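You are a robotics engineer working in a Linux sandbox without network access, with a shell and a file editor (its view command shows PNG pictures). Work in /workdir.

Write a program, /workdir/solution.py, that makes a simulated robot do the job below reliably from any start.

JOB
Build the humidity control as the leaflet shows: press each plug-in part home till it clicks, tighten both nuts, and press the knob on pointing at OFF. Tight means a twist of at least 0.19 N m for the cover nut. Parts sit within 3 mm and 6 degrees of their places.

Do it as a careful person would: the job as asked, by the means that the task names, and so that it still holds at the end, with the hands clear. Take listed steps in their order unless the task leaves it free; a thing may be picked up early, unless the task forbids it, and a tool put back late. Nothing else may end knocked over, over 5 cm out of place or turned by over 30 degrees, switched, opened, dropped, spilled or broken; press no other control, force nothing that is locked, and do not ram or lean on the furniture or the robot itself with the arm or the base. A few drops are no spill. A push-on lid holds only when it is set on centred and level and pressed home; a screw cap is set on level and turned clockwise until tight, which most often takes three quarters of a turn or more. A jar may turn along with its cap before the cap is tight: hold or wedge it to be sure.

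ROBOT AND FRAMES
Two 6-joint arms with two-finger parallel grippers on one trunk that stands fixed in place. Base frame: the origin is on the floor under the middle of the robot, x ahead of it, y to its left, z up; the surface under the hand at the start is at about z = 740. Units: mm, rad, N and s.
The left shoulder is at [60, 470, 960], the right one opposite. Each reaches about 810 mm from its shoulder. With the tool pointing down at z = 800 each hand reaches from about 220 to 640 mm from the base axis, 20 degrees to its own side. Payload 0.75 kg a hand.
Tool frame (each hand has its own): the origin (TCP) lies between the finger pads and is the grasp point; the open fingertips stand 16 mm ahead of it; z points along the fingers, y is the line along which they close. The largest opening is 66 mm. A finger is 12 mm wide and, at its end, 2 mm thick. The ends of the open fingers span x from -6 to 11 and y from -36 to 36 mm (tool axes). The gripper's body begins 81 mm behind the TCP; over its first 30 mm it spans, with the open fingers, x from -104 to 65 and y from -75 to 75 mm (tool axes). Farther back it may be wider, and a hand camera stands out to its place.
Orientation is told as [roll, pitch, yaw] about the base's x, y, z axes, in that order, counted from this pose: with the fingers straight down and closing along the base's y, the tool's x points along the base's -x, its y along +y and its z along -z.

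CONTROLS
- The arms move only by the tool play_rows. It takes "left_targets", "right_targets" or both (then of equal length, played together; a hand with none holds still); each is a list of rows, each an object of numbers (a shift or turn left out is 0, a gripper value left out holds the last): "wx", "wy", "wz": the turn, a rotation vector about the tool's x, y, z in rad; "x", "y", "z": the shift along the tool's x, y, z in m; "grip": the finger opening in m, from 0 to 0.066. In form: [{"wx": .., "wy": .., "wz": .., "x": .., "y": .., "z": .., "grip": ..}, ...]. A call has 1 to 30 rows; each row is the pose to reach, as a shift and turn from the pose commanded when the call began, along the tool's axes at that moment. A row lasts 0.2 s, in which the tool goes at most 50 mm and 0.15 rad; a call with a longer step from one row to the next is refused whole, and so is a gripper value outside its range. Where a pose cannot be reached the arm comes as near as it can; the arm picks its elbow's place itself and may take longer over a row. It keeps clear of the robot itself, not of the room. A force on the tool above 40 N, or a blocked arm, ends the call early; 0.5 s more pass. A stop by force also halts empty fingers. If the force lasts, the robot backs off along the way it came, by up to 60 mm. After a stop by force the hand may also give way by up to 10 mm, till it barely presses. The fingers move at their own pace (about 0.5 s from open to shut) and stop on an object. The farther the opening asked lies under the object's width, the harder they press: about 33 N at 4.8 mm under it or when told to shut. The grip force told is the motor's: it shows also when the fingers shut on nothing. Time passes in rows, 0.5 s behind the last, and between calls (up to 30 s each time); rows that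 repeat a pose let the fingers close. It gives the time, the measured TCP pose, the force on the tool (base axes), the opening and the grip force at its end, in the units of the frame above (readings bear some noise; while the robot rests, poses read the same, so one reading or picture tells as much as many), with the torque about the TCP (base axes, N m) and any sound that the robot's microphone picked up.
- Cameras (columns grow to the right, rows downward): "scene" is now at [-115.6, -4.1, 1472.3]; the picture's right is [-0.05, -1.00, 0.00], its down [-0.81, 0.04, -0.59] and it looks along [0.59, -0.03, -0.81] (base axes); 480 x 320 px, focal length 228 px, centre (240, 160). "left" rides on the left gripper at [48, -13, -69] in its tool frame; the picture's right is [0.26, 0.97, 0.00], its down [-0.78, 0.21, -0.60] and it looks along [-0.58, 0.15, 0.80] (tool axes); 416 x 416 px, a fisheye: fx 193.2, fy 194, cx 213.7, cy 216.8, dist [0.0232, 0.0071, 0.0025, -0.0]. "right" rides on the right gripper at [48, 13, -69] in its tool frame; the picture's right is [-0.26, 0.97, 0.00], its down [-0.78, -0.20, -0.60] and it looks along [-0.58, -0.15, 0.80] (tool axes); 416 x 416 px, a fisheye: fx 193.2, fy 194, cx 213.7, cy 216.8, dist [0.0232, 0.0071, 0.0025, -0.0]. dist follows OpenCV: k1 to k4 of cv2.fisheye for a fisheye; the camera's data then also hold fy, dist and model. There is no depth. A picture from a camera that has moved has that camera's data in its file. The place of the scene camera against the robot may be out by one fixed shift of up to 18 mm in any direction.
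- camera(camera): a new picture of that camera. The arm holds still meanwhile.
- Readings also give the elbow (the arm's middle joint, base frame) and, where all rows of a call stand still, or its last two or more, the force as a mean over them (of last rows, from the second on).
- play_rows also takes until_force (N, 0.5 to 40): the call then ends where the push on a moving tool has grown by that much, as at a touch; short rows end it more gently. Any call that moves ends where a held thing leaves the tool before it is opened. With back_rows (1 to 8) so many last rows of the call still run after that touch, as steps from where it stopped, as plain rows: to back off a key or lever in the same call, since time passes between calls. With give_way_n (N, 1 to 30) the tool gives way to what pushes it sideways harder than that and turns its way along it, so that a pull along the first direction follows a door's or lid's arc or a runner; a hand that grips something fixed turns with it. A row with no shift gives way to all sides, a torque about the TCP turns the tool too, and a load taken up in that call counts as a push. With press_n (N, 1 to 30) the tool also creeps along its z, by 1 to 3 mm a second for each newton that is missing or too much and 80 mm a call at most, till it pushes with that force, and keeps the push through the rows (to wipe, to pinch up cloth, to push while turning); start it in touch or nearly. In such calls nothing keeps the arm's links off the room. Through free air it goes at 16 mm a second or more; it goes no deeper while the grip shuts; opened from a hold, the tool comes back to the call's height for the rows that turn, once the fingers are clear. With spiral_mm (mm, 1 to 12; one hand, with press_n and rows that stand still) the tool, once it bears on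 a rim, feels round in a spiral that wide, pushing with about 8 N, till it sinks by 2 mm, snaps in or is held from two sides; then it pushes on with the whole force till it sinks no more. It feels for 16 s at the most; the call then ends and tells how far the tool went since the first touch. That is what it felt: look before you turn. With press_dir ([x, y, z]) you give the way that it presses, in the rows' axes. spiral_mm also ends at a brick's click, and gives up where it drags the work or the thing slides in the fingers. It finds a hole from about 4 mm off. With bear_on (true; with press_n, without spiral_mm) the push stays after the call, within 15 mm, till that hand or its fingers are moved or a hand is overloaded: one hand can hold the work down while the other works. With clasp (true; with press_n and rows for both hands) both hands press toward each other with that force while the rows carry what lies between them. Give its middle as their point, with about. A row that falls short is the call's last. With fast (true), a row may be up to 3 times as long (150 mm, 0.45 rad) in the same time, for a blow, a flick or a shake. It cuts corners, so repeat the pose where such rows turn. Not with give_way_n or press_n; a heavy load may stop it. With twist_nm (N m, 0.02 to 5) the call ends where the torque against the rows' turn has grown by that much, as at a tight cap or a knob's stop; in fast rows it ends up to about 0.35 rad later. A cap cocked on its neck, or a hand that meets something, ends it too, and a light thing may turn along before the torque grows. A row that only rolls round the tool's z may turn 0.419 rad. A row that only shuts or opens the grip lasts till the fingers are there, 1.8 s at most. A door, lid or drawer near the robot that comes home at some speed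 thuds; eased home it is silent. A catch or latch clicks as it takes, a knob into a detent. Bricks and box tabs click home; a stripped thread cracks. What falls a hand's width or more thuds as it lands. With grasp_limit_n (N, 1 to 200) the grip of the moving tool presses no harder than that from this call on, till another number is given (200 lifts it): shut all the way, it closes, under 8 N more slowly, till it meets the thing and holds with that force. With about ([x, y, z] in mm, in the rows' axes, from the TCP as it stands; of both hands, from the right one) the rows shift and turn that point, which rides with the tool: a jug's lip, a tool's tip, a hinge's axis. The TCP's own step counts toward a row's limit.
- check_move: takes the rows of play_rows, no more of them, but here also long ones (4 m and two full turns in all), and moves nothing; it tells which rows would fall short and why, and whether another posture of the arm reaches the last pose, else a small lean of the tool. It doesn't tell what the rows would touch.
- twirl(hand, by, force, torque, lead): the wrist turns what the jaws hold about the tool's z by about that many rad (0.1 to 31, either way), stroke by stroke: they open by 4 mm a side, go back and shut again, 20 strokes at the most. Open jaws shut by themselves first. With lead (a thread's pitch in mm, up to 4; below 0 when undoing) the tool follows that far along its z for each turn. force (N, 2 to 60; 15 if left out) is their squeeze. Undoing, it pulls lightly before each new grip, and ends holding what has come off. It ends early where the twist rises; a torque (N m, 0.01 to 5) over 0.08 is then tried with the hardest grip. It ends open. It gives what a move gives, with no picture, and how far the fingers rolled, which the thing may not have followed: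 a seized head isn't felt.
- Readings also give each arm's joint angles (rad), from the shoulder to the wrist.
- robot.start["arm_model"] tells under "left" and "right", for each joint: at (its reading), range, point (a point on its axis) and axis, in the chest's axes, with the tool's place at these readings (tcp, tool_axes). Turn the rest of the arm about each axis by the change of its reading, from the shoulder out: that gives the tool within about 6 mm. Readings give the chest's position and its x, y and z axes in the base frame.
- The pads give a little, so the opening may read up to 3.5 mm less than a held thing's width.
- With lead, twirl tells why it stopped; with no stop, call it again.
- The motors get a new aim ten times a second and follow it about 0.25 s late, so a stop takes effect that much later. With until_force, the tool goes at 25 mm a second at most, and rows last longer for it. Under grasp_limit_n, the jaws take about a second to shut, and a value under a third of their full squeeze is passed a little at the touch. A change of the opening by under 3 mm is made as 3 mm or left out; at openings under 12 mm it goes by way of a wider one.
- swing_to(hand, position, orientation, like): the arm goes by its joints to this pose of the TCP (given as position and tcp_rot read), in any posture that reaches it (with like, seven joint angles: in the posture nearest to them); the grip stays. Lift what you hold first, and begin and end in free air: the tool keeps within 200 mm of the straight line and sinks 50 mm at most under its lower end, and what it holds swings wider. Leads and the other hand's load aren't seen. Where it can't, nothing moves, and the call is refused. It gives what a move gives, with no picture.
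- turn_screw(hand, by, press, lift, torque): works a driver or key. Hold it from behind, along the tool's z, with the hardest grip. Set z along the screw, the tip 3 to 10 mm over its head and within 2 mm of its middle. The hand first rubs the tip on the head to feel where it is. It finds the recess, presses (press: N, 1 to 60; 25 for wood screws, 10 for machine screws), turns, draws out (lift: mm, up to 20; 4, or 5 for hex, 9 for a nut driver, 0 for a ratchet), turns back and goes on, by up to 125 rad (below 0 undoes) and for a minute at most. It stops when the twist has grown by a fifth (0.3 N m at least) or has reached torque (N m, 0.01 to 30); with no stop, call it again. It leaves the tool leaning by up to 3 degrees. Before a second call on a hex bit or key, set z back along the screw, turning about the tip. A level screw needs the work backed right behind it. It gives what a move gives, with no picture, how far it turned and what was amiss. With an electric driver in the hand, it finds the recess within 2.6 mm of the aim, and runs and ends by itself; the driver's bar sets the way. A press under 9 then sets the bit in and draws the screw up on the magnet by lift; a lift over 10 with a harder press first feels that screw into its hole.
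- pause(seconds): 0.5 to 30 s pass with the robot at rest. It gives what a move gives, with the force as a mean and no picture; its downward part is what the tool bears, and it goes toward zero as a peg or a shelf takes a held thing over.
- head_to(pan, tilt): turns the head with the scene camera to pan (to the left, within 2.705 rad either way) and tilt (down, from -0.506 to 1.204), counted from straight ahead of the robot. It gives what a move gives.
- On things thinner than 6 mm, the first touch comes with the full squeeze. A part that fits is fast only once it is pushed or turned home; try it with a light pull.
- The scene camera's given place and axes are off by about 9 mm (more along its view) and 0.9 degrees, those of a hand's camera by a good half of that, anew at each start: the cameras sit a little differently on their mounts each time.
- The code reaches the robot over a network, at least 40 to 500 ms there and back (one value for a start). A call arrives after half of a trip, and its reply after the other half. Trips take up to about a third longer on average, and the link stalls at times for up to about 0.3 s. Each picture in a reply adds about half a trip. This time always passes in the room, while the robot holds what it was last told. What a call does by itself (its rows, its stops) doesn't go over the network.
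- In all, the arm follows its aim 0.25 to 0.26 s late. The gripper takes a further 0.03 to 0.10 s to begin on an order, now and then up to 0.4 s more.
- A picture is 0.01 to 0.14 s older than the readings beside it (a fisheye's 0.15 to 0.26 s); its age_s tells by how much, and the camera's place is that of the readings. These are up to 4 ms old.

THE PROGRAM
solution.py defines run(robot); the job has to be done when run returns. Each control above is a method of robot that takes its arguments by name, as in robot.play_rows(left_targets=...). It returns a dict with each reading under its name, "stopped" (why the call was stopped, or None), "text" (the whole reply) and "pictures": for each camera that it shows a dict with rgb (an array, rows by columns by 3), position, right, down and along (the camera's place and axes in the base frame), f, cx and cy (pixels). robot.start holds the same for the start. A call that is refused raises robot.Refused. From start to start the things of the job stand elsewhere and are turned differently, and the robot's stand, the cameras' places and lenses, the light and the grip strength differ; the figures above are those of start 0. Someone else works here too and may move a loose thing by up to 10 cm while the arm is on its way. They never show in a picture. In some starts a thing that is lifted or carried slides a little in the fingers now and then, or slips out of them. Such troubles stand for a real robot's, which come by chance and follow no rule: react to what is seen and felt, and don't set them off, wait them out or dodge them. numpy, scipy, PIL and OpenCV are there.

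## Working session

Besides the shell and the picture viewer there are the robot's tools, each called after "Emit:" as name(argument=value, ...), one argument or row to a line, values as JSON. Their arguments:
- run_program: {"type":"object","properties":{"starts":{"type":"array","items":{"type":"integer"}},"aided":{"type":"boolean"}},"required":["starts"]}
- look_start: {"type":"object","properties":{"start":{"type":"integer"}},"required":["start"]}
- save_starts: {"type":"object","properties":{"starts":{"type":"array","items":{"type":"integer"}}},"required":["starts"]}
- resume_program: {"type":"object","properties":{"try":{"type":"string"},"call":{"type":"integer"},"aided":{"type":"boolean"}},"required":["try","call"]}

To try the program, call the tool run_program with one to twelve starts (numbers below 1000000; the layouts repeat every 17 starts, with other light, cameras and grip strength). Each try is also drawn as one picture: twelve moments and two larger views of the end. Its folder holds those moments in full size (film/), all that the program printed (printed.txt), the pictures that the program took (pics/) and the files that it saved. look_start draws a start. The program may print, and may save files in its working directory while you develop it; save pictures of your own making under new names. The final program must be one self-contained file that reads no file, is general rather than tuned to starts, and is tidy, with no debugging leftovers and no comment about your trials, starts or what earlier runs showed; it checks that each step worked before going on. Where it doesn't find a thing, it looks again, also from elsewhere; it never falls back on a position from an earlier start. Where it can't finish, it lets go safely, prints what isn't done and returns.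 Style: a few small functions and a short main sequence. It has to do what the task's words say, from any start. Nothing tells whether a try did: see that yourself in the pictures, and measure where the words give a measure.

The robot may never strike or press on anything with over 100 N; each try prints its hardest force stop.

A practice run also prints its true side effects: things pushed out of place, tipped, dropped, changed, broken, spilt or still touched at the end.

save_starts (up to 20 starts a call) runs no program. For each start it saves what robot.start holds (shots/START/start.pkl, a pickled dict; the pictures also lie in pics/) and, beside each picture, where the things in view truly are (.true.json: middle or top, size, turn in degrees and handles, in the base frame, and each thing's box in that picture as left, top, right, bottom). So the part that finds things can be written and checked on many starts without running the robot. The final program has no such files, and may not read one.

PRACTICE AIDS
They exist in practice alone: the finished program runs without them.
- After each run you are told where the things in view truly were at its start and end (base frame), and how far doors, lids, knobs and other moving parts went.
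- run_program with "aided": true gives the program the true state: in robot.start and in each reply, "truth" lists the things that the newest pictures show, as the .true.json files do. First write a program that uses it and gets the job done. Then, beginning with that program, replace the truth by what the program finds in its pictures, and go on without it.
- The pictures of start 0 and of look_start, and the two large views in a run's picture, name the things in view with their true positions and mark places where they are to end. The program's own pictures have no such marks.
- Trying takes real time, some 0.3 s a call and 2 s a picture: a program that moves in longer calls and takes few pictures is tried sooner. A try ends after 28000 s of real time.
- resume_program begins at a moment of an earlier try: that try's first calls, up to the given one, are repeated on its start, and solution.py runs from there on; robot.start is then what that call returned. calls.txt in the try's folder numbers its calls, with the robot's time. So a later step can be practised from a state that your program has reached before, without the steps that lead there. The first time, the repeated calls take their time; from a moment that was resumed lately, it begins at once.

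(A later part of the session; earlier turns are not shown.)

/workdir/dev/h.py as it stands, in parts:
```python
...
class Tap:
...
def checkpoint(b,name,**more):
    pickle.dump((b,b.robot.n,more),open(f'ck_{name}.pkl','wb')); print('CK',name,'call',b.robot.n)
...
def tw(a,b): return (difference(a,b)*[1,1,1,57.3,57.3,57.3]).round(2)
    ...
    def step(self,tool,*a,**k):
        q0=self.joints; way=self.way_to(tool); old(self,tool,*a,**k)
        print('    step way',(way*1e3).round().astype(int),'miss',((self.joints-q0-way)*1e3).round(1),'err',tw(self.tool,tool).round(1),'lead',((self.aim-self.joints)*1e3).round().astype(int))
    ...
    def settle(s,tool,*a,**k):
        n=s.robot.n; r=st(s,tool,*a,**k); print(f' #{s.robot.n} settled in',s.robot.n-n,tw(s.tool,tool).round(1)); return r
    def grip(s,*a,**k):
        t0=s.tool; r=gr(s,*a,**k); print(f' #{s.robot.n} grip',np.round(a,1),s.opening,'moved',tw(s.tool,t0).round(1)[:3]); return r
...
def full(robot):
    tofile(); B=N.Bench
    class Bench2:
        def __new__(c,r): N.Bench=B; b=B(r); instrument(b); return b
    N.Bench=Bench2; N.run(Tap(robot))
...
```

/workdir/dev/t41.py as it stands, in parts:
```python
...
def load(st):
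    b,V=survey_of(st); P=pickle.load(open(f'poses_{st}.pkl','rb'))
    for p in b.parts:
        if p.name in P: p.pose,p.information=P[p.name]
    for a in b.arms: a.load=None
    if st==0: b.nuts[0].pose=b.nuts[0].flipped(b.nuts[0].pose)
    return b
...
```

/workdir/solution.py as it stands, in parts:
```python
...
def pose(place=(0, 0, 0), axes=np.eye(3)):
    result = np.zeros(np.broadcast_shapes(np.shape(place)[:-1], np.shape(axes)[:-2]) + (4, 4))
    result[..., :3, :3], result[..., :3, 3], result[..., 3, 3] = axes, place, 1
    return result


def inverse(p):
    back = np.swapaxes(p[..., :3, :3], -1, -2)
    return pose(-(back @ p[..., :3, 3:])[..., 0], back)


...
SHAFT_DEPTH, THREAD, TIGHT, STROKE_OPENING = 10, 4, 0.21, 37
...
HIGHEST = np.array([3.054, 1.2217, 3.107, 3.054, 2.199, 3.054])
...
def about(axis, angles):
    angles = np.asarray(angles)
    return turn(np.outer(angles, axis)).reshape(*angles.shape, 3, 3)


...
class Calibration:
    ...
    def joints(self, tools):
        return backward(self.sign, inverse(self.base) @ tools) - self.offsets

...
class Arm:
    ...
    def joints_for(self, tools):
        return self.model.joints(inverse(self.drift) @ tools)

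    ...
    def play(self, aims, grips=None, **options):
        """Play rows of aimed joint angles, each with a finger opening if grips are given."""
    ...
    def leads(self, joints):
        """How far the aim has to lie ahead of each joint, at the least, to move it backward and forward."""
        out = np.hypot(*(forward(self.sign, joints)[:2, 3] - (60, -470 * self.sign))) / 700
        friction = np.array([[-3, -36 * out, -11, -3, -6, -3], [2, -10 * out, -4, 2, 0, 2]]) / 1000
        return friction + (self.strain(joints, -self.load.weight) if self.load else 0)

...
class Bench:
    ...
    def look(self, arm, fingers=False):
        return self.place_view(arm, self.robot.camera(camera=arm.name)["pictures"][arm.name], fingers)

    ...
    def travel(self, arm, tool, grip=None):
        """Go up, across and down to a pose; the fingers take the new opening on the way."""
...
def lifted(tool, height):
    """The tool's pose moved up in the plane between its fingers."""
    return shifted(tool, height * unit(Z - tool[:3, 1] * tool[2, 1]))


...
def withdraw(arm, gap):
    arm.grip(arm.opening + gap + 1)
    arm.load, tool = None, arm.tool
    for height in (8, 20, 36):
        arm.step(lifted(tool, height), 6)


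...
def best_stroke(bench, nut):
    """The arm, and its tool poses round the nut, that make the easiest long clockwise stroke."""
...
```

```bash
cd /workdir && cat dev/x15.py; echo -----; cat dev/x16.py; echo -----; cat dev/x17.py; echo ----; cat dev/x30.py; echo ----; cat dev/h.py; ls src; ls dev/*.sh; cat dev/mk*.sh 2>/dev/null
```

```text
from h import *
def yaw(arm,tool): return np.degrees(difference(arm.tool,tool)[5]).round(1)
def follow(arm,tools,**k):
    arm.sweep(arm.joints_for(tools),40,**k)
def run(robot):
    tofile(); b,m=restore(robot,'027_start13/ck_on.pkl'); arm=b.arms[0]; p=arm.load; seat=m['seat']; c=seat[:3,3]
    arm.relax(); let_go(b,arm,8); p.pose=shifted(seat,2*Z); p.information=spread(1,1)
    arm,arc=best_stroke(b,p); b.travel(arm,lifted(arc[0],25),34); b.confirm(p,b.look(arm)); print(tw(p.pose,seat),len(arc),tilt(arc[0]))
    arm.step(lifted(arc[0],10)); arm.step(arc[0]); total=0; stops=0
    for k in range(14):
        print('   back',tw(arm.tool,arc[0])); arm.settle(arc[0],1.5,2); arm.grip(0)
        y0=yaw(arm,arc[0])
        try: follow(arm,arc[1:] if stops<2 else arc[1:8],**({'twist_nm':0.25} if stops<2 else {}))
        except Setback: stops+=1
        a=y0-yaw(arm,arc[0]); total+=a; show(b,arm,f'stroke {k} turned {a:.0f} total {total:.0f}')
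        arm.grip(34); follow(arm,arc[:max(1,int(a/6))][::-1])
        if stops>=2:
            stops+=1
            if stops==3: checkpoint(b,'tight',seat=seat)
            if stops>4: break
    b.confirm(p,b.look(arm)); print(tw(p.pose,seat))
-----
from h import *
from x15 import yaw,follow
def run(robot):
    tofile(); b,m=restore(robot,'027_start13/ck_on.pkl'); b.robot.n=722; arm=b.arms[0]; p=arm.load; seat=m['seat']; c=seat[:3,3]
    arm.load=None; p.pose=shifted(seat,-.5*Z); p.information=spread(1,1); arm.read(robot.start); arm.resume(); b.look(arm)
    arm,arc=best_stroke(b,p); total=0
    for k in range(4):
        arm.settle(arc[0],1.5,3); arm.grip(0); y0=yaw(arm,arc[0]); stop=False
        try: follow(arm,arc[1:],twist_nm=0.25)
        except Setback: stop=True
        a=y0-yaw(arm,arc[0]); total+=a; show(b,arm,f'stroke {k} turned {a:.0f} total {total:.0f}')
        arm.grip(34); follow(arm,arc[:max(1,int(a/6))][::-1])
        if stop: break
    checkpoint(b,'tight',seat=seat)
    arm.settle(arc[0],1.5,3); arm.grip(0)
    for i in range(1,14):
        follow(arm,arc[i:i+1]); show(b,arm,f'{i} {yaw(arm,arc[0])}')
    arm.grip(34)
-----
from h import *
def run(robot):
    tofile(); b,_=restore(robot,'026_start13/ck_cover.pkl'); watch(b)
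    st=N.stroke
    def stroke(arm,path,**k):
        e=tw(arm.tool,arm.model.tool(path[0])); t=arm.tool; r=st(arm,path,**k); show(b,arm,f'stroke from {e[:3]} {len(path)} {r} turned {tw(arm.tool,t)[5]:.0f}'); return r
    N.stroke=stroke
    for p in b.nuts:
        install(b,p,b.case,set_on); checkpoint(b,p.name.split()[0]+'on'); tighten(b,p); checkpoint(b,p.name.split()[0])
    install(b,b.knob,b.case,press_home); checkpoint(b,'knob')
    V=b.views_of(np.array([45,0,80.]),3); p=b.knob; p0=p.pose; print(b.refit(p,V,spread(3,5)),tw(p.pose,p0))
    for i,v in enumerate(V): zoom(b,v,f'k{i}',p)
    for a in b.arms: b.park(a)
----
"instrumented, up to the sensor"
from x25 import *
def run(robot):
    ps=N.persist
    def persist(b,part,move): return False if part.name=='first relay' and move is not N.make_reachable else ps(b,part,move)
    N.persist=persist
    full(robot)
----
"experiment harness"
import sys; sys.path.insert(0,'/workdir/dev')
from n import *
import n as N, os
def tofile(): sys.stdout=open('log.txt','w',buffering=1)
class Tap:
    def __init__(s,robot,n0=0): s._r=robot; s.n=n0; s.start=robot.start; s.Refused=robot.Refused; s.log=[]; s.verbose=False
    def __getattr__(s,name):
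        if name.startswith('_'): raise AttributeError(name)
        f=getattr(s._r,name)
        def g(*a,**k):
            try: r=f(*a,**k)
            except s.Refused as e: print('REFUSED',name,e); raise
            s.n+=1
            extra={a:b for a,b in r.items() if not a.startswith(('left_','right_','chest','head','stop','left joints','right joints')) and a not in('text','time','pictures','truth','taken')}
            if extra or r['stopped']: print(f'   #{s.n}',(r['stopped'] or '').replace('; the commanded pose is now the measured one','').replace('stopped in ',''),str(extra).replace('tool went since the first touch','went'),r.get('left_mean force') if 'left_targets' in k else r.get('right_mean force'))
            if 'truth' in r: s.truth=r['truth']
            return r
        return g
    def __getstate__(s): return {}
def checkpoint(b,name,**more):
    pickle.dump((b,b.robot.n,more),open(f'ck_{name}.pkl','wb')); print('CK',name,'call',b.robot.n)
def restore(robot,path):
    b,n,more=pickle.load(open('/workdir/runs/'+path,'rb')); t=Tap(robot,n); b.robot=t
    for a in b.arms:
        m=a.model
        if m.prior.ndim==1: m.prior=np.diag(m.prior); m.first_values=np.zeros(18)
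    for a in b.arms: a.robot=t; a.heard=""; a.hand=Hand(a.seat[:3,3]); a.force=np.zeros(3)
    pcb,pl,cover,nuts,knob=all_parts(); new={p.name:p for p in [pcb,*pl,cover,*nuts,knob]}
    for p in b.parts:
        if p.name in new: p.__dict__={**new[p.name].__dict__,**{k:v for k,v in p.__dict__.items() if k in('pose','information','fitted','misses')}}
    b.case.shape=case_shape()
    return b,more
def show(b,arm,tag='',goal=None):
    r=arm.reply; s=f"{tag} #{b.robot.n} t{r['time']:.0f} tcp{arm.tool[:3,3].round(1)} e{((arm.joints-arm.aim)*1e3).round().astype(int)} F{np.array(r[arm.name+'_contact_force']).round()} M{np.array(r[arm.name+'_wrist_torque']).round(2)} op{arm.opening}"
    if goal is not None: s+=f" err{(difference(arm.tool,goal)*[1,1,1,57.3,57.3,57.3]).round(1)}"
    print(s)
def tw(a,b): return (difference(a,b)*[1,1,1,57.3,57.3,57.3]).round(2)
def snap(b,view,name,things=None):
    im=draw(view,things if things is not None else [(p.shape,p.pose) for p in b.parts if p.pose is not None],2,sp=4)
    cv2.imwrite(f'my_{name}.png',im[:,:,::-1])
def truth_poses(b,st,views):
    "rough poses from the saved truth, sharpened by fits"
    T=truth(st); names={'red fuse':'red fuse','purple fuse':'purple fuse','sensor':'humidity sensor','knob':'control knob','cover':'control cover'}
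    for p in [b.cover]+b.plug_ins+b.nuts+[b.knob]:
        n=names.get(p.name) or ('plug-in relay' if 'relay' in p.name else 'cover nut' if 'nut' in p.name else p.name.replace('plug','terminal plug'))
        if not T.get(n): continue
        t=T[n].pop(0); c=np.array(t['centre'])-kit_of(st); best=[]
        vs=[v for v in views if v.shows(v.project(c[None]),20)[0] and v.cast([],v.project(c[None]))[3][0]<0]
        vs=sorted(vs,key=lambda v:np.linalg.norm(v.camera[:3,3]-c))[:4]
        for r in [X*np.radians(t['tilt']),Y*np.radians(t['tilt'])][:1+(t['tilt']>0)]:
            for a in range(0,360,90 if p.name!='knob' else 20):
                R=turn(Z*np.radians(t['yaw']+a))@turn(r); f=Fit(vs,[(p.shape,pose(c-R@p.middle,R))],b.things(p),spread(1,4),4,c); best.append((f.score,a,f.pose))
        s,a,p.pose=max(best,key=lambda b:b[0]); print(p.name,round(s,2),len(vs),(p.centre-c).round(1),end='; ')
    print()

def trace(b):
    old=N.Arm.step
    def step(self,tool,*a,**k):
        q0=self.joints; way=self.way_to(tool); old(self,tool,*a,**k)
        print('    step way',(way*1e3).round().astype(int),'miss',((self.joints-q0-way)*1e3).round(1),'err',tw(self.tool,tool).round(1),'lead',((self.aim-self.joints)*1e3).round().astype(int))
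    N.Arm.step=step

def zoom(b,view,name,part,half=35):
    th=[(part.shape,part.pose)]+[(p.shape,p.pose) for p in (b.pcb,) if p is not part]
    cv2.imwrite(f'my_{name}.png',overlay(view,th,part.centre,half if part.small else 130,400)[:,:,::-1])
def watch(b):
    "prints and snaps round the main actions"
    B=N.Bench; A=N.Arm
    ch,cf,pr,st,gr=B.check_hold,B.confirm,A.seek,A.settle,A.grip
    seen=[]; fh,rf=B.fit_hold,B.refit
    def fit_hold(s,arm,view,*a):
        f=fh(s,arm,view,*a); seen.append((view,f.score)); return f
    def refit(s,part,views,*a):
        r=rf(s,part,views,*a)
        for v in views: v.score=round(float(r),2)
        return r
    B.fit_hold,B.refit=fit_hold,refit
    def check_hold(s,arm):
        h0=arm.hold; p=arm.load; seen.clear()
        try: ch(s,arm)
        finally:
            v=seen[0][0] if seen else None
            if v is not None: print(f' #{s.robot.n} hold',np.round([x[1] for x in seen[:2]],2),v.placed,tw(arm.hold,h0).round(1),'drift',tw(arm.tool,arm.model.tool(arm.joints)).round(1)[:3]); zoom(s,v,f'{s.robot.n:04}h',p)
    def confirm(s,part,view,*a,**k):
        p0=part.pose
        try: return cf(s,part,view,*a,**k)
        finally:
            if part.pose is not None: print(f' #{s.robot.n} confirm',part.name,getattr(view,'score',0),view.placed,tw(part.pose,p0).round(1)); zoom(s,view,f'{s.robot.n:04}c',part)
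    def press(s,*a,**k):
        t0=s.tool; r=pr(s,*a,**k); print(f' #{s.robot.n} seek',a,k,'went',tw(s.tool,t0).round(1),'load at',(s.tool@s.hold)[:3,3].round(1) if s.load else ''); return r
    def settle(s,tool,*a,**k):
        n=s.robot.n; r=st(s,tool,*a,**k); print(f' #{s.robot.n} settled in',s.robot.n-n,tw(s.tool,tool).round(1)); return r
    def grip(s,*a,**k):
        t0=s.tool; r=gr(s,*a,**k); print(f' #{s.robot.n} grip',np.round(a,1),s.opening,'moved',tw(s.tool,t0).round(1)[:3]); return r
    pu=A.push
    def push(s,f,*a):
        t0=s.tool
        try: pu(s,f,*a)
        finally: print(f' #{s.robot.n} push',round(f),s.force.round(),'went',tw(s.tool,t0).round(1),'at',(s.tool@s.hold)[:3,3].round(1),'j4',(s.aim-s.joints)[3:5].round(3))
    A.push=push
    pl,rc=N.plan,B.recognise
    def plan(arms,p,*a,**k):
        r=pl(arms,p,*a,**k)
        if r is None: print(f'#{b.robot.n} PLAN',p.name,'NONE',p.centre.round()); return r
        arm,g,o,to,ok=r; print(f'#{b.robot.n} PLAN',p.name,arm.name,'held' if arm.load else p.centre.round(),'tilts',tilt(p.pose@g).round(),tilt(to@g).round(),'pinch',apply(g,(3.7,0,13.5)).round(),g[:3,1].round(1),'cam up',(to@g)[2,0].round(1),'o',round(o),'sl',slack(arm.model.joints(to@g)).round(2),ok or to[:3,3].round()); return r
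    def recognise(s,parts,views,*a):
        rc(s,parts,views,*a); print(f'#{s.robot.n} FOUND',len(views),'views',[(p.name,None if p.pose is None else p.centre.round().tolist()) for p in parts] if len(parts)<3 else [p.name for p in parts if p.pose is None])
    N.plan,B.recognise=plan,recognise
    B.check_hold,B.confirm,A.seek,A.settle,A.grip=check_hold,confirm,press,settle,grip

def survey_of(st):
    d=glob.glob(f'/workdir/runs/0[01][78]_start{st}/survey.pkl')[0]; V=[]
    for p in pickle.load(open(d,'rb')): v=View(p); v.riders=p['riders']; v.placed=True; V.append(v)
    b,_=restore(type('R',(),dict(start=None,Refused=Exception))(),d[len('/workdir/runs/'):].replace('survey.pkl','ck_survey.pkl'))
    for p in b.parts[2:]: p.pose=None
    b.pcb.pose,b.case.pose=pose(STAND_PLACE),pose(CASE_PLACE)
    return b,V

def instrument(b):
    watch(b); ps,st,vf=N.persist,N.stroke,N.verify
    def persist(bench,part,move):
        r=ps(bench,part,move)
        if move is not N.make_reachable or part is bench.knob:
            print('TIME',round(max(a.reply['time'] for a in bench.arms)),end=' '); checkpoint(bench,'ready' if move is N.make_reachable else part.name.replace(' ','_'))
        return r
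    def stroke(arm,path,**k):
        e=tw(arm.tool,arm.model.tool(path[0])); r=st(arm,path,**k); print(f' #{arm.robot.n} stroke from',e[:3].round(1),len(path),r); return r
    def verify(bench,part):
        try: return vf(bench,part)
        finally: print(f'#{bench.robot.n} VERIFY',part.name,tw(part.pose,part.seat).round(1))
    N.persist,N.stroke,N.verify=persist,stroke,verify
def full(robot):
    tofile(); B=N.Bench
    class Bench2:
        def __new__(c,r): N.Bench=B; b=B(r); instrument(b); return b
    N.Bench=Bench2; N.run(Tap(robot))
def carry_on(robot,path):
    tofile(); b,_=restore(robot,path); instrument(b); ps=N.persist; started=[]
    def persist(bench,part,move):
        if move is N.make_reachable: return True
        name=path.split('ck_')[1][:-4]
        if name=='ready': started.append(1)
        if started: return ps(bench,part,move)
        if name==part.name.replace(' ','_'): started.append(1)
        return True
    B=N.Bench
    def once(r): N.Bench=B; return b
    N.persist=persist; N.Bench=once; N.run(robot)
_instrument=instrument
def instrument(b):
    _instrument(b); pl=N.pointer_light
    def pointer_light(at,views):
        r=pl(at,views)
        if r[1] and len(views)==1: print(f' #{b.robot.n} pointer {r[1]:.2f}')
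        return r
    N.pointer_light=pointer_light

_instrument2=instrument
def instrument(b):
    _instrument2(b); mt,fo,po=N.Bench.match,N.Calibration.follow,N.Arm.pull_out
    def match(s,arm,view,pushed):
        t=time.process_time(); f,push=mt(s,arm,view,pushed); print(f' #{s.robot.n} match{"2" if pushed else ""} {f.score:.2f} {f.count}',*([(push*[1,1,1,57,57,57]).round(1),f'{time.process_time()-t:.1f}s'] if pushed else [])); return f,push
    def follow(s,push):
        if s.sign>0: print(f'#{b.robot.n} FOLLOW',(push*[1,1,1,57,57,57]).round(1))
        fo(s,push)
    def pull_out(s):
        n,t0=s.robot.n,s.tool; r=po(s); print(f' #{s.robot.n} pull_out',r,s.robot.n-n,tw(s.tool,t0).round(1)); return r
    N.Bench.match,N.Calibration.follow,N.Arm.pull_out=match,follow,pull_out
a_geometry.py
b_models.py
c_vision.py
d_kinematics.py
e_arm.py
f_parts.py
g_plan.py
h_search.py
i_bench.py
j_moves.py
k_job.py
dev/ev.sh
dev/lg.sh
dev/st.sh
```

```bash
cd /workdir && ls runs/059_start701; for d in runs/059_*; do echo == $d; grep -E "stopped|nut: done" $d/printed.txt | cut -c1-90; done; ls -d runs/*/ | wc -l; ls runs | sed -n '1,400p' | tr '\n' ' '
```

```text
calls.txt
film
film.png
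pics
printed.txt
solution.py
== runs/059_start701
STROKE left fast twist -0.24 z 829.2 roll -0.82 of -2.21 | stopped in row 3 (left hand): t
STROKE left slow twist -0.38 z 826.7 roll -1.04 of -1.4 | stopped in row 9 (left hand): th
left nut: done
STROKE right fast twist -0.23 z 828.9 roll 1.21 of 4.7 | stopped in row 5 (right hand): th
STROKE right slow twist -0.31 z 828.7 roll 0.52 of 0.94 | stopped in row 7 (right hand): t
right nut: done
== runs/059_start704
STROKE left fast twist -0.08 z 832.3 roll -0.95 of -2.83 | stopped in row 4 (left hand): t
STROKE left slow twist -0.31 z 834.6 roll -0.14 of -1.09 | stopped in row 4 (left hand): t
left nut: done
STROKE right fast twist -0.34 z 832.9 roll 1.82 of 2.53 | stopped in row 4 (right hand): t
STROKE right slow twist -0.34 z 827.5 roll 0.27 of 1.73 | stopped in row 4 (right hand): t
right nut: done
== runs/059_start708
STROKE left fast twist -0.32 z 824.8 roll -1.35 of -2.35 | stopped in row 4 (left hand): t
STROKE left slow twist -0.25 z 833.7 roll -0.14 of -1.53 | stopped in row 3 (left hand): t
left nut: done
STROKE right fast twist -0.31 z 835.7 roll 2.73 of 2.85 | stopped in row 7 (right hand): t
STROKE right slow twist -0.15 z 826.7 roll 0.34 of 0.98 | stopped in row 7 (right hand): t
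right nut: done
== runs/059_start713
STROKE left fast twist -0.36 z 834.7 roll -2.44 of -2.88 | stopped in row 6 (left hand): t
STROKE left slow twist -0.21 z 832.9 roll -0.05 of -1.08 | stopped in row 3 (left hand): t
left nut: done
STROKE right fast twist -0.24 z 832.5 roll 1.31 of 4.7 | stopped in row 5 (right hand): th
STROKE right slow twist -0.15 z 833.1 roll 0.16 of 0.95 | stopped in row 3 (right hand): t
right nut: done
169
002_start3 003_start0 005_start0 006_start0 007_start0 007_start15 007_start4 007_start7 008_start10 008_start15 008_start5 008_start8 009_start8 010_start8 011_start8 012_start8 013_start8 014_start8 015_start8 016_start8 017_start0 017_start1 017_start11 017_start12 017_start13 017_start14 017_start2 017_start3 017_start4 017_start6 017_start7 017_start9 018_start16 019_start10 019_start13 020_start13 021_start13 022_start10 023_start13 024_start13 025_start13 026_start13 027_start13 028_start13 029_start13 030_start13 031_start13 032_start13 033_start13 034_start17 034_start20 034_start22 034_start24 034_start25 034_start32 035_start0 035_start1 035_start10 035_start12 035_start14 035_start2 035_start4 035_start6 035_start8 035_start9 036_start12 036_start14 037_start12 038_start102 038_start103 038_start104 038_start105 038_start107 038_start108 038_start109 038_start111 038_start113 038_start115 038_start12 038_start14 039_start111 040_start111 041_start111 042_start15 043_start15 043_start32 044_start15 044_start32 044_start49 045_start15 045_start32 045_start49 046_start204 046_start207 046_start209 046_start211 046_start212 046_start213 046_start214 046_start215 046_start217 046_start218 046_start219 046_start220 047_start341 047_start342 047_start343 047_start344 047_start345 047_start346 047_start347 047_start348 047_start350 047_start352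 047_start354 047_start355 048_start341 048_start345 048_start346 048_start352 048_start357 048_start358 048_start362 048_start366 048_start368 048_start369 048_start370 048_start373 049_start369 050_start369 051_start369 052_start369 053_start369 054_start510 054_start512 054_start513 054_start514 054_start517 054_start519 054_start520 054_start521 054_start522 054_start523 054_start526 054_start539 055_start510 056_start510 056_start512 056_start520 057_start345 057_start368 057_start510 057_start512 058_start680 058_start681 058_start682 058_start683 058_start685 058_start686 058_start688 058_start689 058_start690 058_start692 058_start694 058_start695 059_start701 059_start704 059_start708 059_start713 
```

```bash
cd /workdir && cat dev/n.py | head -60; for r in 028 029 030 031 032 033; do echo "=== $r"; cat runs/${r}_start13/solution.py | head -5; grep -E "stroke|^[0-9]+ " runs/${r}_start13/log.txt 2>/dev/null | cut -c1-200 | tail -24; done; ls runs/057_*/ck_cover.pkl runs/056_*/ck_cover.pkl runs/055_*/ck_cover.pkl runs/048_*/ck_cover.pkl 2>/dev/null; cat runs/057_start510/solution.py | head
```

```text
"final-style code plus dev helpers"
import glob,pickle,json,time
for f in sorted(glob.glob('/workdir/src/[a-y]_*.py')): exec(compile(open(f).read(),f,'exec'))
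from u import load_pic,save,grid,label,bright
import u
np.set_printoptions(precision=2,suppress=True,linewidth=170)
def truth(st):
    T={}
    for c in['scene','left','right']:
        for t in json.load(open(f'/workdir/shots/{st%17}/pics/000_{c}.true.json'))['things']:
            if not any(t['centre']==o['centre'] for o in T.get(t['name'],[])): T.setdefault(t['name'],[]).append(t)
    return T
def kit_of(st): return np.array([*truth(st)['control kit board'][0]['centre'][:2],752])
def as_pic(v):
    return dict(rgb=v.rgb.astype(np.uint8),position=v.camera[:3,3],right=v.camera[:3,0],down=v.camera[:3,1],along=v.camera[:3,2],f=v.focal[0],fy=v.focal[1],cx=v.centre[0],cy=v.centre[1],dist=v.dist,model='fisheye' if v.dist is not None else None)
def draw(view,things,s=2,others=[],sp=3):
    im=np.ascontiguousarray(cv2.resize(view.rgb,None,fx=s,fy=s,interpolation=cv2.INTER_CUBIC).clip(0,255).astype(np.uint8))
    for sh,at in things:
        i,px,ac,st,ew=visible_edges(view,sh,at,[t for t in things+others if t[1] is not at],sp)
        for p in px: cv2.circle(im,tuple(np.round(((p+.5)*s-.5)*8).astype(int)),6,(255,0,255),-1,cv2.LINE_AA,3)
    return im
def overlay(v,things,c,half,n=260):
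    w=View(u.virt(as_pic(v),c,half,n)); im=np.ascontiguousarray(w.rgb.clip(0,255).astype(np.uint8))
    for s,at in things:
        i,px,ac,st,ew=visible_edges(v,s,at,[],1.2)
        for p in w.project(apply(at,s.points[i])): cv2.circle(im,tuple(np.round(np.clip(p,-99,999)*8).astype(int)),5,(255,0,255),-1,cv2.LINE_AA,3)
    return im
STARTS=list(range(17))+[17,20,34,1000]
=== 028
import sys; sys.path.insert(0,'/workdir/dev')
from x15 import run
stroke 0 turned 59 total 59 #637 t1046 tcp[48.1 89.1 84.3] e[-3 16  9  0  4 10] F[-8.  6. -3.] M[-0.12 -0.08  0.06] op22.3
=== 029
import sys; sys.path.insert(0,'/workdir/dev')
from x15 import run
stroke 0 turned 150 total 150 #650 t1065 tcp[43.9 85.7 82.3] e[  5  12  27  -6 -17   7] F[-7.  3. -0.] M[-0.01 -0.14  0.05] op23.8
=== 030
import sys; sys.path.insert(0,'/workdir/dev')
from x15 import run
stroke 0 turned 150 total 150 #650 t1065 tcp[45.  87.1 83.2] e[ 2 18 12 -8  0  7] F[-9.  5.  0.] M[-0.11 -0.24  0.05] op23.8
stroke 1 turned 150 total 300 #656 t1080 tcp[44.2 86.7 83.7] e[  3   9  27  -7 -14   5] F[-7.  3. -5.] M[ 0.02 -0.11  0.06] op22.3
stroke 2 turned 150 total 450 #661 t1094 tcp[44.  85.3 83.8] e[ 4 14 19 -2 -8  4] F[-8.  4. -4.] M[-0.02 -0.2   0.04] op22.3
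stroke 3 turned 150 total 600 #666 t1109 tcp[44.4 86.3 84.2] e[  3   9  27  -5 -14   9] F[-7.  3. -4.] M[-0.02 -0.14  0.08] op23.7
stroke 4 turned 150 total 749 #671 t1123 tcp[44.2 86.1 83.8] e[ 3 12 22 -4 -9  2] F[-8.  4. -4.] M[ 0.01 -0.2   0.05] op23.7
stroke 5 turned 151 total 900 #676 t1138 tcp[44.2 85.6 84.3] e[ 4 14 16 -4 -4 -3] F[-8.  4. -4.] M[-0.07 -0.28  0.08] op22.3
stroke 6 turned 150 total 1050 #681 t1152 tcp[44.4 86.6 83.3] e[ 3 14 20 -7 -7  5] F[-8.  4. -5.] M[-0.07 -0.16  0.06] op23.7
stroke 7 turned 150 total 1200 #686 t1166 tcp[44.4 86.6 83.4] e[ 3 14 18 -7 -5  2] F[-8.  5. -4.] M[-0.12 -0.24  0.06] op23.7
stroke 8 turned 150 total 1350 #692 t1182 tcp[44.6 86.6 82.8] e[  3  14  22  -7 -11   7] F[-7.  2. -6.] M[ 0.   -0.23  0.07] op22.3
stroke 9 turned 150 total 1500 #697 t1196 tcp[44.4 85.9 83.1] e[  3  14  21  -4 -10   9] F[-8.  3. -5.] M[ 0.   -0.11  0.06] op23.5
stroke 10 turned 150 total 1649 #703 t1212 tcp[44.3 86.4 82.7] e[  5  15  18 -12  -7  12] F[-8.  4. -4.] M[-0.09 -0.13  0.04] op23.7
stroke 11 turned 150 total 1799 #708 t1226 tcp[44.5 86.8 83.4] e[  5  14  18 -12  -6  12] F[-8.  4. -3.] M[-0.08 -0.14  0.08] op22.3
stroke 12 turned 150 total 1949 #713 t1241 tcp[44.6 86.9 83.1] e[ 2 16 17 -5 -4  4] F[-9.  4. -4.] M[-0.02 -0.14  0.06] op23.2
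stroke 13 turned 149 total 2099 #719 t1256 tcp[44.9 87.1 82.6] e[  1  14  22  -4 -11   9] F[-8.  4. -4.] M[ 0.04 -0.18  0.11] op23.8
=== 031
import sys; sys.path.insert(0,'/workdir/dev')
from x16 import run
stroke 0 turned 123 total 123 #727 t1274 tcp[45.9 87.2 82.4] e[0 0 0 0 0 0] F[ 4. -2.  6.] M[ 0.06  0.17 -0.12] op22.3
1 -2.7 #734 t1285 tcp[46.7 86.7 85.4] e[-2 20 -7  3 19 52] F[ 4. -3.  2.] M[0.24 0.2  0.37] op23.7
2 -9.2 #735 t1286 tcp[46.6 86.4 85.2] e[ -1  23 -11   1  23  45] F[ 3. -3.  2.] M[0.23 0.23 0.3 ] op23.7
3 -15.8 #736 t1286 tcp[47.7 86.9 85. ] e[-2 21 -7 -2 16 35] F[ 6. -4.  0.] M[0.22 0.24 0.18] op23.5
4 -22.6 #737 t1287 tcp[48.7 87.1 85.2] e[-3 20 -4 -5 10 23] F[ 8. -6.  0.] M[0.17 0.15 0.  ] op23.0
5 -28.4 #738 t1288 tcp[49.7 87.2 85.1] e[-4 22 -8 -6 11 25] F[ 7. -4.  1.] M[0.12 0.08 0.1 ] op22.3
6 -33.1 #739 t1289 tcp[49.5 87.1 85.1] e[-4 21 -7 -3  9 49] F[ 8. -6.  0.] M[0.14 0.12 0.35] op22.1
7 -38.1 #740 t1290 tcp[49.8 86.9 85.2] e[-5 19 -4 -1  5 65] F[ 8. -5. -0.] M[0.09 0.11 0.45] op22.3
8 -44.3 #741 t1290 tcp[50.3 86.6 85.2] e[-5 22 -9  0  8 60] F[ 7. -5.  0.] M[0.16 0.11 0.41] op22.3
9 -50.5 #742 t1291 tcp[51.2 86.  85.1] e[-5 22 -7 -4  1 61] F[ 9. -7.  0.] M[0.26 0.08 0.41] op22.8
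10 -57.1 #743 t1292 tcp[51.8 85.6 85.4] e[-4 21 -5 -6 -6 51] F[12. -8. -0.] M[0.18 0.   0.35] op23.0
11 -64.5 #744 t1293 tcp[52.5 84.  86.4] e[-2 22 -9 -9 -8 31] F[ 13. -10.  -2.] M[ 0.08 -0.07  0.06] op21.0
12 -70.3 #745 t1294 tcp[52.6 82.6 86.4] e[  0  24 -14 -10  -6  37] F[ 15. -11.  -2.] M[ 0.13 -0.09  0.17] op20.3
13 -75.5 #746 t1294 tcp[52.4 81.9 87.3] e[  2  23 -14  -9  -7  51] F[ 13. -10.  -1.] M[ 0.05 -0.15  0.25] op19.9
=== 032
import sys; sys.path.insert(0,'/workdir/dev')
from x17 import run
stroke from [-1.06 -0.76  0.92] 8 False turned -126 #719 t1199 tcp[ 44.9 -86.4  82.4] e[-7  5 18 13 -9 -3] F[-5. -7.  0.] M[ 0.34 -0.15  0.03] op22.3
stroke from [ 0.76 -0.46  0.59] 8 False turned -126 #723 t1205 tcp[ 44.7 -85.4  81.6] e[ -7   0  30  15 -18   1] F[-6. -8.  0.] M[ 0.31 -0.16  0.03] op22.3
stroke from [-0.65  0.35  1.16] 8 False turned -126 #727 t1212 tcp[ 43.9 -85.8  81.7] e[ -8  -2  34  13 -20   0] F[-4. -7. -0.] M[ 0.36 -0.11  0.02] op22.3
stroke from [-0.74  0.55  1.02] 8 False turned -126 #731 t1218 tcp[ 44.9 -85.9  81.7] e[ -9   4  22  13 -13  -4] F[-4. -7.  0.] M[ 0.35 -0.13  0.01] op22.3
stroke from [-0.53 -0.52  1.05] 8 False turned -126 #735 t1224 tcp[ 44.4 -85.6  82.3] e[ -7   4  19  11 -11   0] F[-5. -8.  0.] M[ 0.36 -0.14  0.03] op22.3
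stroke from [-0.98  0.26  1.  ] 8 False turned -126 #739 t1230 tcp[ 45.  -86.1  81.8] e[-10   2  26  14 -16  -3] F[-6. -7. -0.] M[ 0.34 -0.1   0.07] op22.3
stroke from [-0.26  0.62  0.67] 8 False turned -126 #743 t1236 tcp[ 45.1 -86.   81.4] e[ -8   4  24  11 -14  -3] F[-6. -7.  0.] M[ 0.34 -0.15  0.03] op22.3
stroke from [-0.34 -0.1   1.41] 8 False turned -126 #747 t1243 tcp[ 44.3 -85.7  82.2] e[-8  8 13 13 -5 -6] F[-6. -8.  0.] M[ 0.36 -0.17  0.  ] op22.3
stroke from [-1.24  1.32  1.02] 8 False turned -127 #751 t1249 tcp[ 45.2 -86.5  82. ] e[-10   5  19  12 -10  -2] F[-5. -7. -0.] M[ 0.34 -0.18  0.01] op22.3
stroke from [-0.16 -0.84  1.12] 8 False turned -126 #755 t1255 tcp[ 43.6 -85.6  81.8] e[ -6   4  22  11 -11   1] F[-6. -6. -0.] M[ 0.31 -0.12  0.03] op22.3
stroke from [-1.02 -0.17  0.55] 8 False turned -126 #759 t1262 tcp[ 44.1 -85.6  81.5] e[-7  8 15 13 -7 -6] F[-6. -8.  0.] M[ 0.33 -0.13  0.01] op22.3
stroke from [-0.09 -0.05  1.16] 8 False turned -126 #763 t1268 tcp[ 44.4 -85.6  81.9] e[ -7   5  22  10 -11  -5] F[-5. -8. -0.] M[ 0.32 -0.02  0.03] op22.3
stroke from [-0.78  0.49  1.  ] 8 False turned -126 #767 t1275 tcp[ 44.5 -85.9  81.4] e[-9  8 16 13 -6 -8] F[-5. -9.  0.] M[ 0.27 -0.14  0.06] op22.3
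stroke from [-0.59  0.15  1.51] 8 True turned -107 #771 t1281 tcp[ 45.3 -85.6  82. ] e[0 0 0 0 0 0] F[4. 6. 4.] M[-0.19  0.05 -0.48] op22.4
stroke from [-5.76 -2.26 -2.87] 8 False turned -23 #778 t1292 tcp[ 43.6 -92.   78. ] e[-10  29 -50  -4  39 -61] F[14. 10.  1.] M[-0.01  0.08  0.31] op22.1
stroke from [0.5  0.69 0.86] 8 True turned -25 #783 t1297 tcp[ 44.4 -87.5  79.8] e[0 0 0 0 0 0] F[-7. -4. -4.] M[-0.06 -0.31 -0.12] op22.5
stroke from [-0.3   0.74  2.62] 8 False turned -22 #789 t1305 tcp[ 45.1 -85.2  81.8] e[ -2   8 -23  16   5 -36] F[8. 7. 3.] M[-0.1   0.17  0.37] op22.3
stroke from [-0.92  0.38  1.87] 8 True turned -27 #793 t1310 tcp[ 44.  -83.5  83.1] e[0 0 0 0 0 0] F[-4. -3. -4.] M[ 0.02 -0.11 -0.01] op22.5
stroke from [ 0.3  -1.11  0.91] 8 False turned -22 #797 t1316 tcp[ 45.5 -86.   80. ] e[ -5  11 -23  20  18 -40] F[5. 4. 6.] M[-0.12  0.17  0.29] op22.3
stroke from [ 0.06 -0.94  0.28] 8 True turned -28 #801 t1321 tcp[ 44.2 -85.6  80.4] e[0 0 0 0 0 0] F[-7. -6. -2.] M[ 0.02 -0.18 -0.03] op22.7
stroke from [-0.35  1.37  1.56] 8 False turned -22 #805 t1326 tcp[ 45.8 -83.1  81.7] e[ -3  12 -26  14   8 -34] F[8. 6. 4.] M[-0.08  0.22  0.3 ] op22.1
stroke from [-1.15  1.12  1.37] 8 True turned -29 #809 t1331 tcp[ 44.4 -82.5  82.5] e[0 0 0 0 0 0] F[-4. -3. -4.] M[ 0.1  -0.18 -0.07] op22.4
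stroke from [-0.77 -1.01  1.42] 8 False turned -22 #813 t1337 tcp[ 44.5 -85.6  80.6] e[ -2   4 -11  13   5 -31] F[7. 6. 4.] M[-0.04  0.21  0.23] op22.3
stroke from [-0.38 -0.6   0.52] 8 True turned -30 #817 t1342 tcp[ 44.6 -84.5  80.9] e[0 0 0 0 0 0] F[-5. -5. -3.] M[ 0.09 -0.18 -0.03] op22.8
=== 033
import sys; sys.path.insert(0,'/workdir/dev')
from x18 import run
stroke from [-0.41  0.92  2.33] 8 False turned -126 #702 t1177 tcp[ 41.5 -84.1  80.8] e[ 1  6 10 10  1 -2] F[-5. -7. -0.] M[ 0.16 -0.05  0.05] op37.1
stroke from [-1.21  2.06  3.43] 8 False turned -127 #708 t1186 tcp[ 41.  -84.4  81.7] e[ 0 12  1 11  2 -3] F[-6. -8.  0.] M[ 0.15 -0.07  0.04] op37.1
stroke from [-0.8   2.06  4.89] 8 False turned -126 #712 t1192 tcp[ 42.8 -84.7  83.7] e[-1  8 12  6  3 -1] F[-6. -7.  0.] M[ 0.01  0.05 -0.01] op37.2
stroke from [0.01 0.15 3.53] 8 False turned -126 #716 t1199 tcp[ 43.2 -85.2  82.6] e[-2 10  9 10  4 -3] F[-8. -9.  0.] M[ 0.15 -0.05  0.06] op37.2
stroke from [-0.5   1.9   4.79] 8 False turned -126 #720 t1205 tcp[ 42.4 -83.9  82.8] e[-1 11  4  8  7 -6] F[ -8. -10.   0.] M[ 0.1  -0.12  0.03] op37.2
stroke from [-0.3   0.38  3.48] 8 False turned -126 #724 t1212 tcp[ 42.1 -85.2  80.8] e[ 0  8 16  4  1  4] F[-8. -9.  0.] M[ 0.15 -0.05  0.05] op37.2
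stroke from [-0.67  2.11  3.02] 8 False turned -126 #728 t1218 tcp[ 42.  -83.   81.5] e[  0   2  27   6 -14   4] F[-1. -1.  1.] M[ 0.13 -0.03  0.02] op37.2
stroke from [-0.38 -0.17  3.11] 8 False turned -126 #732 t1224 tcp[ 43.1 -84.9  82.4] e[-3 11  6 11  5 -2] F[-3. -2.  1.] M[-0.03 -0.03  0.01] op37.2
stroke from [-0.42  1.32  3.84] 8 False turned -126 #736 t1231 tcp[ 43.2 -85.4  81.7] e[-3  3 25  8 -8 -4] F[ -8. -10.  -0.] M[ 0.1  -0.1   0.06] op37.2
stroke from [-0.05  0.66  2.87] 8 False turned -126 #740 t1237 tcp[ 43.6 -84.8  82. ] e[-2 14  2  8  7 -7] F[-7. -8.  1.] M[ 0.12 -0.13  0.01] op37.2
stroke from [-0.74  1.54  3.86] 8 False turned -126 #744 t1243 tcp[ 42.4 -83.2  82.4] e[-1  6 16  8 -6 -3] F[-1. -1.  1.] M[ 0.    0.08 -0.01] op37.2
stroke from [-0.45  1.54  3.78] 8 False turned -126 #748 t1250 tcp[ 42.7 -83.7  81.8] e[-1 10 10  9 -1 -2] F[1. 2. 1.] M[0.06 0.01 0.01] op37.2
stroke from [-0.61  2.28  3.8 ] 8 False turned -127 #752 t1256 tcp[ 42.3 -84.9  81.5] e[-2  6 18  9 -3  0] F[-6. -6. -0.] M[ 0.15 -0.1   0.05] op37.2
stroke from [-0.3   0.18  3.39] 8 False turned -126 #756 t1262 tcp[ 43.1 -85.7  81.6] e[-3  7 16  8 -3 -5] F[-6. -9.  0.] M[ 0.09 -0.11  0.04] op37.2
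stroke from [-0.41  0.38  3.92] 8 False turned -126 #760 t1269 tcp[ 42.9 -83.3  81.8] e[ 0 11  7  6 -1  1] F[-0. -1.  1.] M[0.08 0.   0.02] op37.2
stroke from [-0.37  1.13  2.98] 8 False turned -126 #764 t1276 tcp[ 41.7 -82.3  81.5] e[ 1  9 12  7 -3 -2] F[2. 2. 1.] M[-0.02  0.09 -0.03] op37.2
stroke from [-0.33  0.98  3.16] 8 True turned -104 #769 t1283 tcp[ 43.1 -84.7  80. ] e[ 1 20  7  1  3  1] F[4. 4. 1.] M[-0.12  0.13 -0.03] op37.2
stroke from [ 0.23 -0.26  3.41] 8 True turned -17 #774 t1290 tcp[ 45.  -86.7  81.6] e[ 0 21  7 -7  3  2] F[ 0. -1. -1.] M[0.   0.12 0.06] op37.2
runs/048_start341/ck_cover.pkl
runs/048_start345/ck_cover.pkl
runs/048_start346/ck_cover.pkl
runs/048_start352/ck_cover.pkl
runs/048_start357/ck_cover.pkl
runs/048_start358/ck_cover.pkl
runs/048_start362/ck_cover.pkl
runs/048_start366/ck_cover.pkl
runs/048_start368/ck_cover.pkl
runs/048_start370/ck_cover.pkl
runs/048_start373/ck_cover.pkl
import sys; sys.path.insert(0,'/workdir/dev')
from x30 import run
```

```bash
cd /workdir && python3 -c "
import json
d=json.load(open('shots/0/pics/000_right.true.json'))
print([k for k in d]); print([t for t in d['things'] if 'nut' in t['name']][:1])
d=json.load(open('shots/0/pics/000_scene.true.json'))
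print([t for t in d['things'] if 'nut' in t['name']][:1])
"; cat dev/x25.py; grep -n "def look" -A32 solution.py | head -60; grep -n "def withdraw" -A16 solution.py
```

```text
['time_s', 'things']
[{'name': 'cover nut', 'centre': [424.0, -318.0, 758.0], 'size': [25.0, 25.0, 13.0], 'yaw': 8.0, 'tilt': 0, 'foot_top_z': [752.0, 765.0], 'box': [149, 185, 159, 195]}]
[{'name': 'cover nut', 'centre': [424.0, -318.0, 758.0], 'size': [25.0, 25.0, 13.0], 'yaw': 8.0, 'tilt': 0, 'foot_top_z': [752.0, 765.0], 'box': [307, 145, 314, 152]}]
from h import *
import h
_i=h.instrument
def instrument(b):
    _i(b); B=N.Bench; ch=B.check_hold
    names={'red fuse':'red fuse','purple fuse':'purple fuse','sensor':'humidity sensor','knob':'control knob','cover':'control cover','circuit board':'circuit board'}
    def check_hold(s,arm):
        p=arm.load
        try: ch(s,arm)
        finally:
            T=getattr(s.robot,'truth',None)
            if T:
                T=T['things'] if isinstance(T,dict) else T
                n=names.get(p.name) or ('plug-in relay' if 'relay' in p.name else 'cover nut' if 'nut' in p.name else p.name.replace('plug','terminal plug'))
                ref=[t for t in T if t['name']=='circuit board'] if s.pcb.fitted else []
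                if ref: s.origin=np.array(ref[0]['centre'])-(45,0,48)
                o=getattr(s,'origin',None); c=[t for t in T if t['name']==n]
                if c and o is not None:
                    t=min(c,key=lambda t:np.linalg.norm(t['centre']-o-p.centre))
                    print(f" #{s.robot.n} true-est",(t['centre']-o-p.centre).round(1),'tilt',t['tilt'],round(float(180-tilt(p.pose))),'yaw',t['yaw'],round(float(np.degrees(np.arctan2(-p.pose[1,1],-p.pose[0,1])))))
    B.check_hold=check_hold
h.instrument=instrument
def run(robot): full(robot)
1370:    def look(self, arm, fingers=False):
1371-        return self.place_view(arm, self.robot.camera(camera=arm.name)["pictures"][arm.name], fingers)
1372-
1373-    def place_view(self, arm, picture, fingers):
1374-        """Work out from where a hand's picture was taken, and so where that hand truly is."""
1375-        view = View(picture)
1376-        arm.refine(view.camera @ inverse(arm.seat), 0.01)
1377-        wedges, knuckles = finger_solids(arm.opening)
1378-        if fingers:
1379-            view.camera, view.riders = arm.model.mount, [(Shape(knuckles, 50), inverse(arm.model.mount))]
1380-            fit = locate(view, [(Shape(wedges), np.eye(4))], [], spread(4, 0.4), 24, 6)
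1381-            if fit.score > 0.45:
1382-                arm.model.learn(np.full(6, np.nan), view.camera, fit.information)
1383-        view.riders = [(Shape(wedges + knuckles, 50), inverse(arm.model.mount))]
1384-        if arm.load:
1385-            view.riders.append((arm.load.shape, inverse(arm.model.mount) @ arm.hold))
1386-        fit, _ = self.match(arm, view, pushed=False)
1387-        if fit.score < 0.55 and fit.count > 150:
1388-            other_view = copy.copy(view)
1389-            other, push = self.match(arm, other_view, pushed=True)
1390-            if other.score > max(fit.score + 0.1, 0.52) and other.count > 150 and np.hypot(*push[:2]) > 2.5:
1391-                fit, view = other, other_view
1392-                for each in self.arms:
1393-                    each.model.follow(push)
1394-        view.placed = fit.score > 0.45 and fit.count > 150
1395-        if view.placed and not (arm.load and not arm.load.small):
1396-            arm.model.learn(arm.joints, view.camera, fit.information)
1397-        arm.drift = view.camera @ inverse(arm.model.tool(arm.joints) @ arm.model.mount)
1398-        return view
1399-
1400-    def match(self, arm, view, pushed):
1401-        """Place a view by the kit board and the large parts fixed on it; returns the fit, and the board's slide."""
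1402-        expected, covariance = arm.model.expect(arm.joints, pushed)
1636:def withdraw(arm, gap):
1637-    arm.grip(arm.opening + gap + 1)
1638-    arm.load, tool = None, arm.tool
1639-    for height in (8, 20, 36):
1640-        arm.step(lifted(tool, height), 6)
1641-
1642-
1643-def put_down(bench, arm, place):
1644-    part = arm.load
1645-    bring(bench, arm, place, (25, 10, 4))
1646-    arm.step(holding(arm, place, -2))
1647-    part.pose = shifted(place, (apply(arm.tool @ arm.hold, part.middle) - apply(place, part.middle)) * (1, 1, 0))
1648-    part.information = spread((3, 3, 0.2), (0.3, 0.3, 5))
1649-    withdraw(arm, TAKE_GAP)
1650-    bench.confirm(part, bench.look(arm))
1651-
1652-
```

```bash
cd /workdir && cat > dev/x31.py <<'E'
"aided: the nut's true angle over the last strokes, then the twist at which it moves again"
from h import *
import h
def true_nut(robot,arm):
    T=robot.camera(camera=arm.name)['truth']; T=T['things'] if isinstance(T,dict) else T
    c=[t for t in T if t['name']=='cover nut']
    if not c: return None
    t=min(c,key=lambda t:np.linalg.norm(np.array(t['centre'])-arm.reply[arm.name+'_position']))
    return t['yaw'],t['centre'][2]
def mz(arm): return arm.reply[arm.name+'_wrist_torque'][2]
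def probe(b,nut):
    arm,arc=best_stroke(b,nut); b.travel(arm,lifted(arc[0],25),STROKE_OPENING); b.look(arm)
    print('PROBE left as',true_nut(b.robot,arm))
    arm.step(lifted(arc[0],8)); arm.step(arc[0]); arm.settle(arc[0],1.0,4)
    fine=nut.pose@pose(axes=about(-Z,np.radians(np.arange(0,40,0.75))))@inverse(nut.pose)@arc[0]
    path=arm.joints_for(fine); print('PROBE open',true_nut(b.robot,arm),mz(arm))
    arm.grip(0); t0=arm.tool; y0=true_nut(b.robot,arm); print('PROBE shut',y0,mz(arm),arm.opening)
    start=arm.aim.copy(); start[1]=arm.joints[1]+arm.leads(arm.joints)[1,1]+0.004
    for i in range(1,len(path)):
        arm.play([np.minimum(start+path[i]-path[0],HIGHEST-.002)]*2); y=true_nut(b.robot,arm)
        print(f'PROBE aim {i*.75:.2f} hand {-tw(arm.tool,t0)[5]:.1f} nut {y} Mz {mz(arm)} op {arm.opening}')
        if y and y0 and (y0[0]-y[0]+180)%360-180>=8: break
    withdraw(arm,12)
_i=h.instrument
def instrument(b):
    _i(b); st,tg=N.stroke,N.tighten
    def stroke(arm,path,**k):
        y=true_nut(b.robot,arm); t=arm.tool; r=st(arm,path,**k)
        print('NUT',y,'->',true_nut(b.robot,arm),'hand',round(-tw(arm.tool,t)[5]),'fast' if k else 'slow',r); return r
    def tighten(bench,nut):
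        tg(bench,nut); checkpoint(bench,'tight_'+nut.name.split()[0]); probe(bench,nut)
    N.stroke,N.tighten=stroke,tighten
h.instrument=instrument
def run(robot): full(robot)
E
printf "import sys; sys.path.insert(0,'/workdir/dev')\nfrom x31 import run\n" > solution.py; cat src/[a-k]_*.py | cmp - bak/solution_058.py && python3 -c "import solution" && echo ok
```

```text
ok
```

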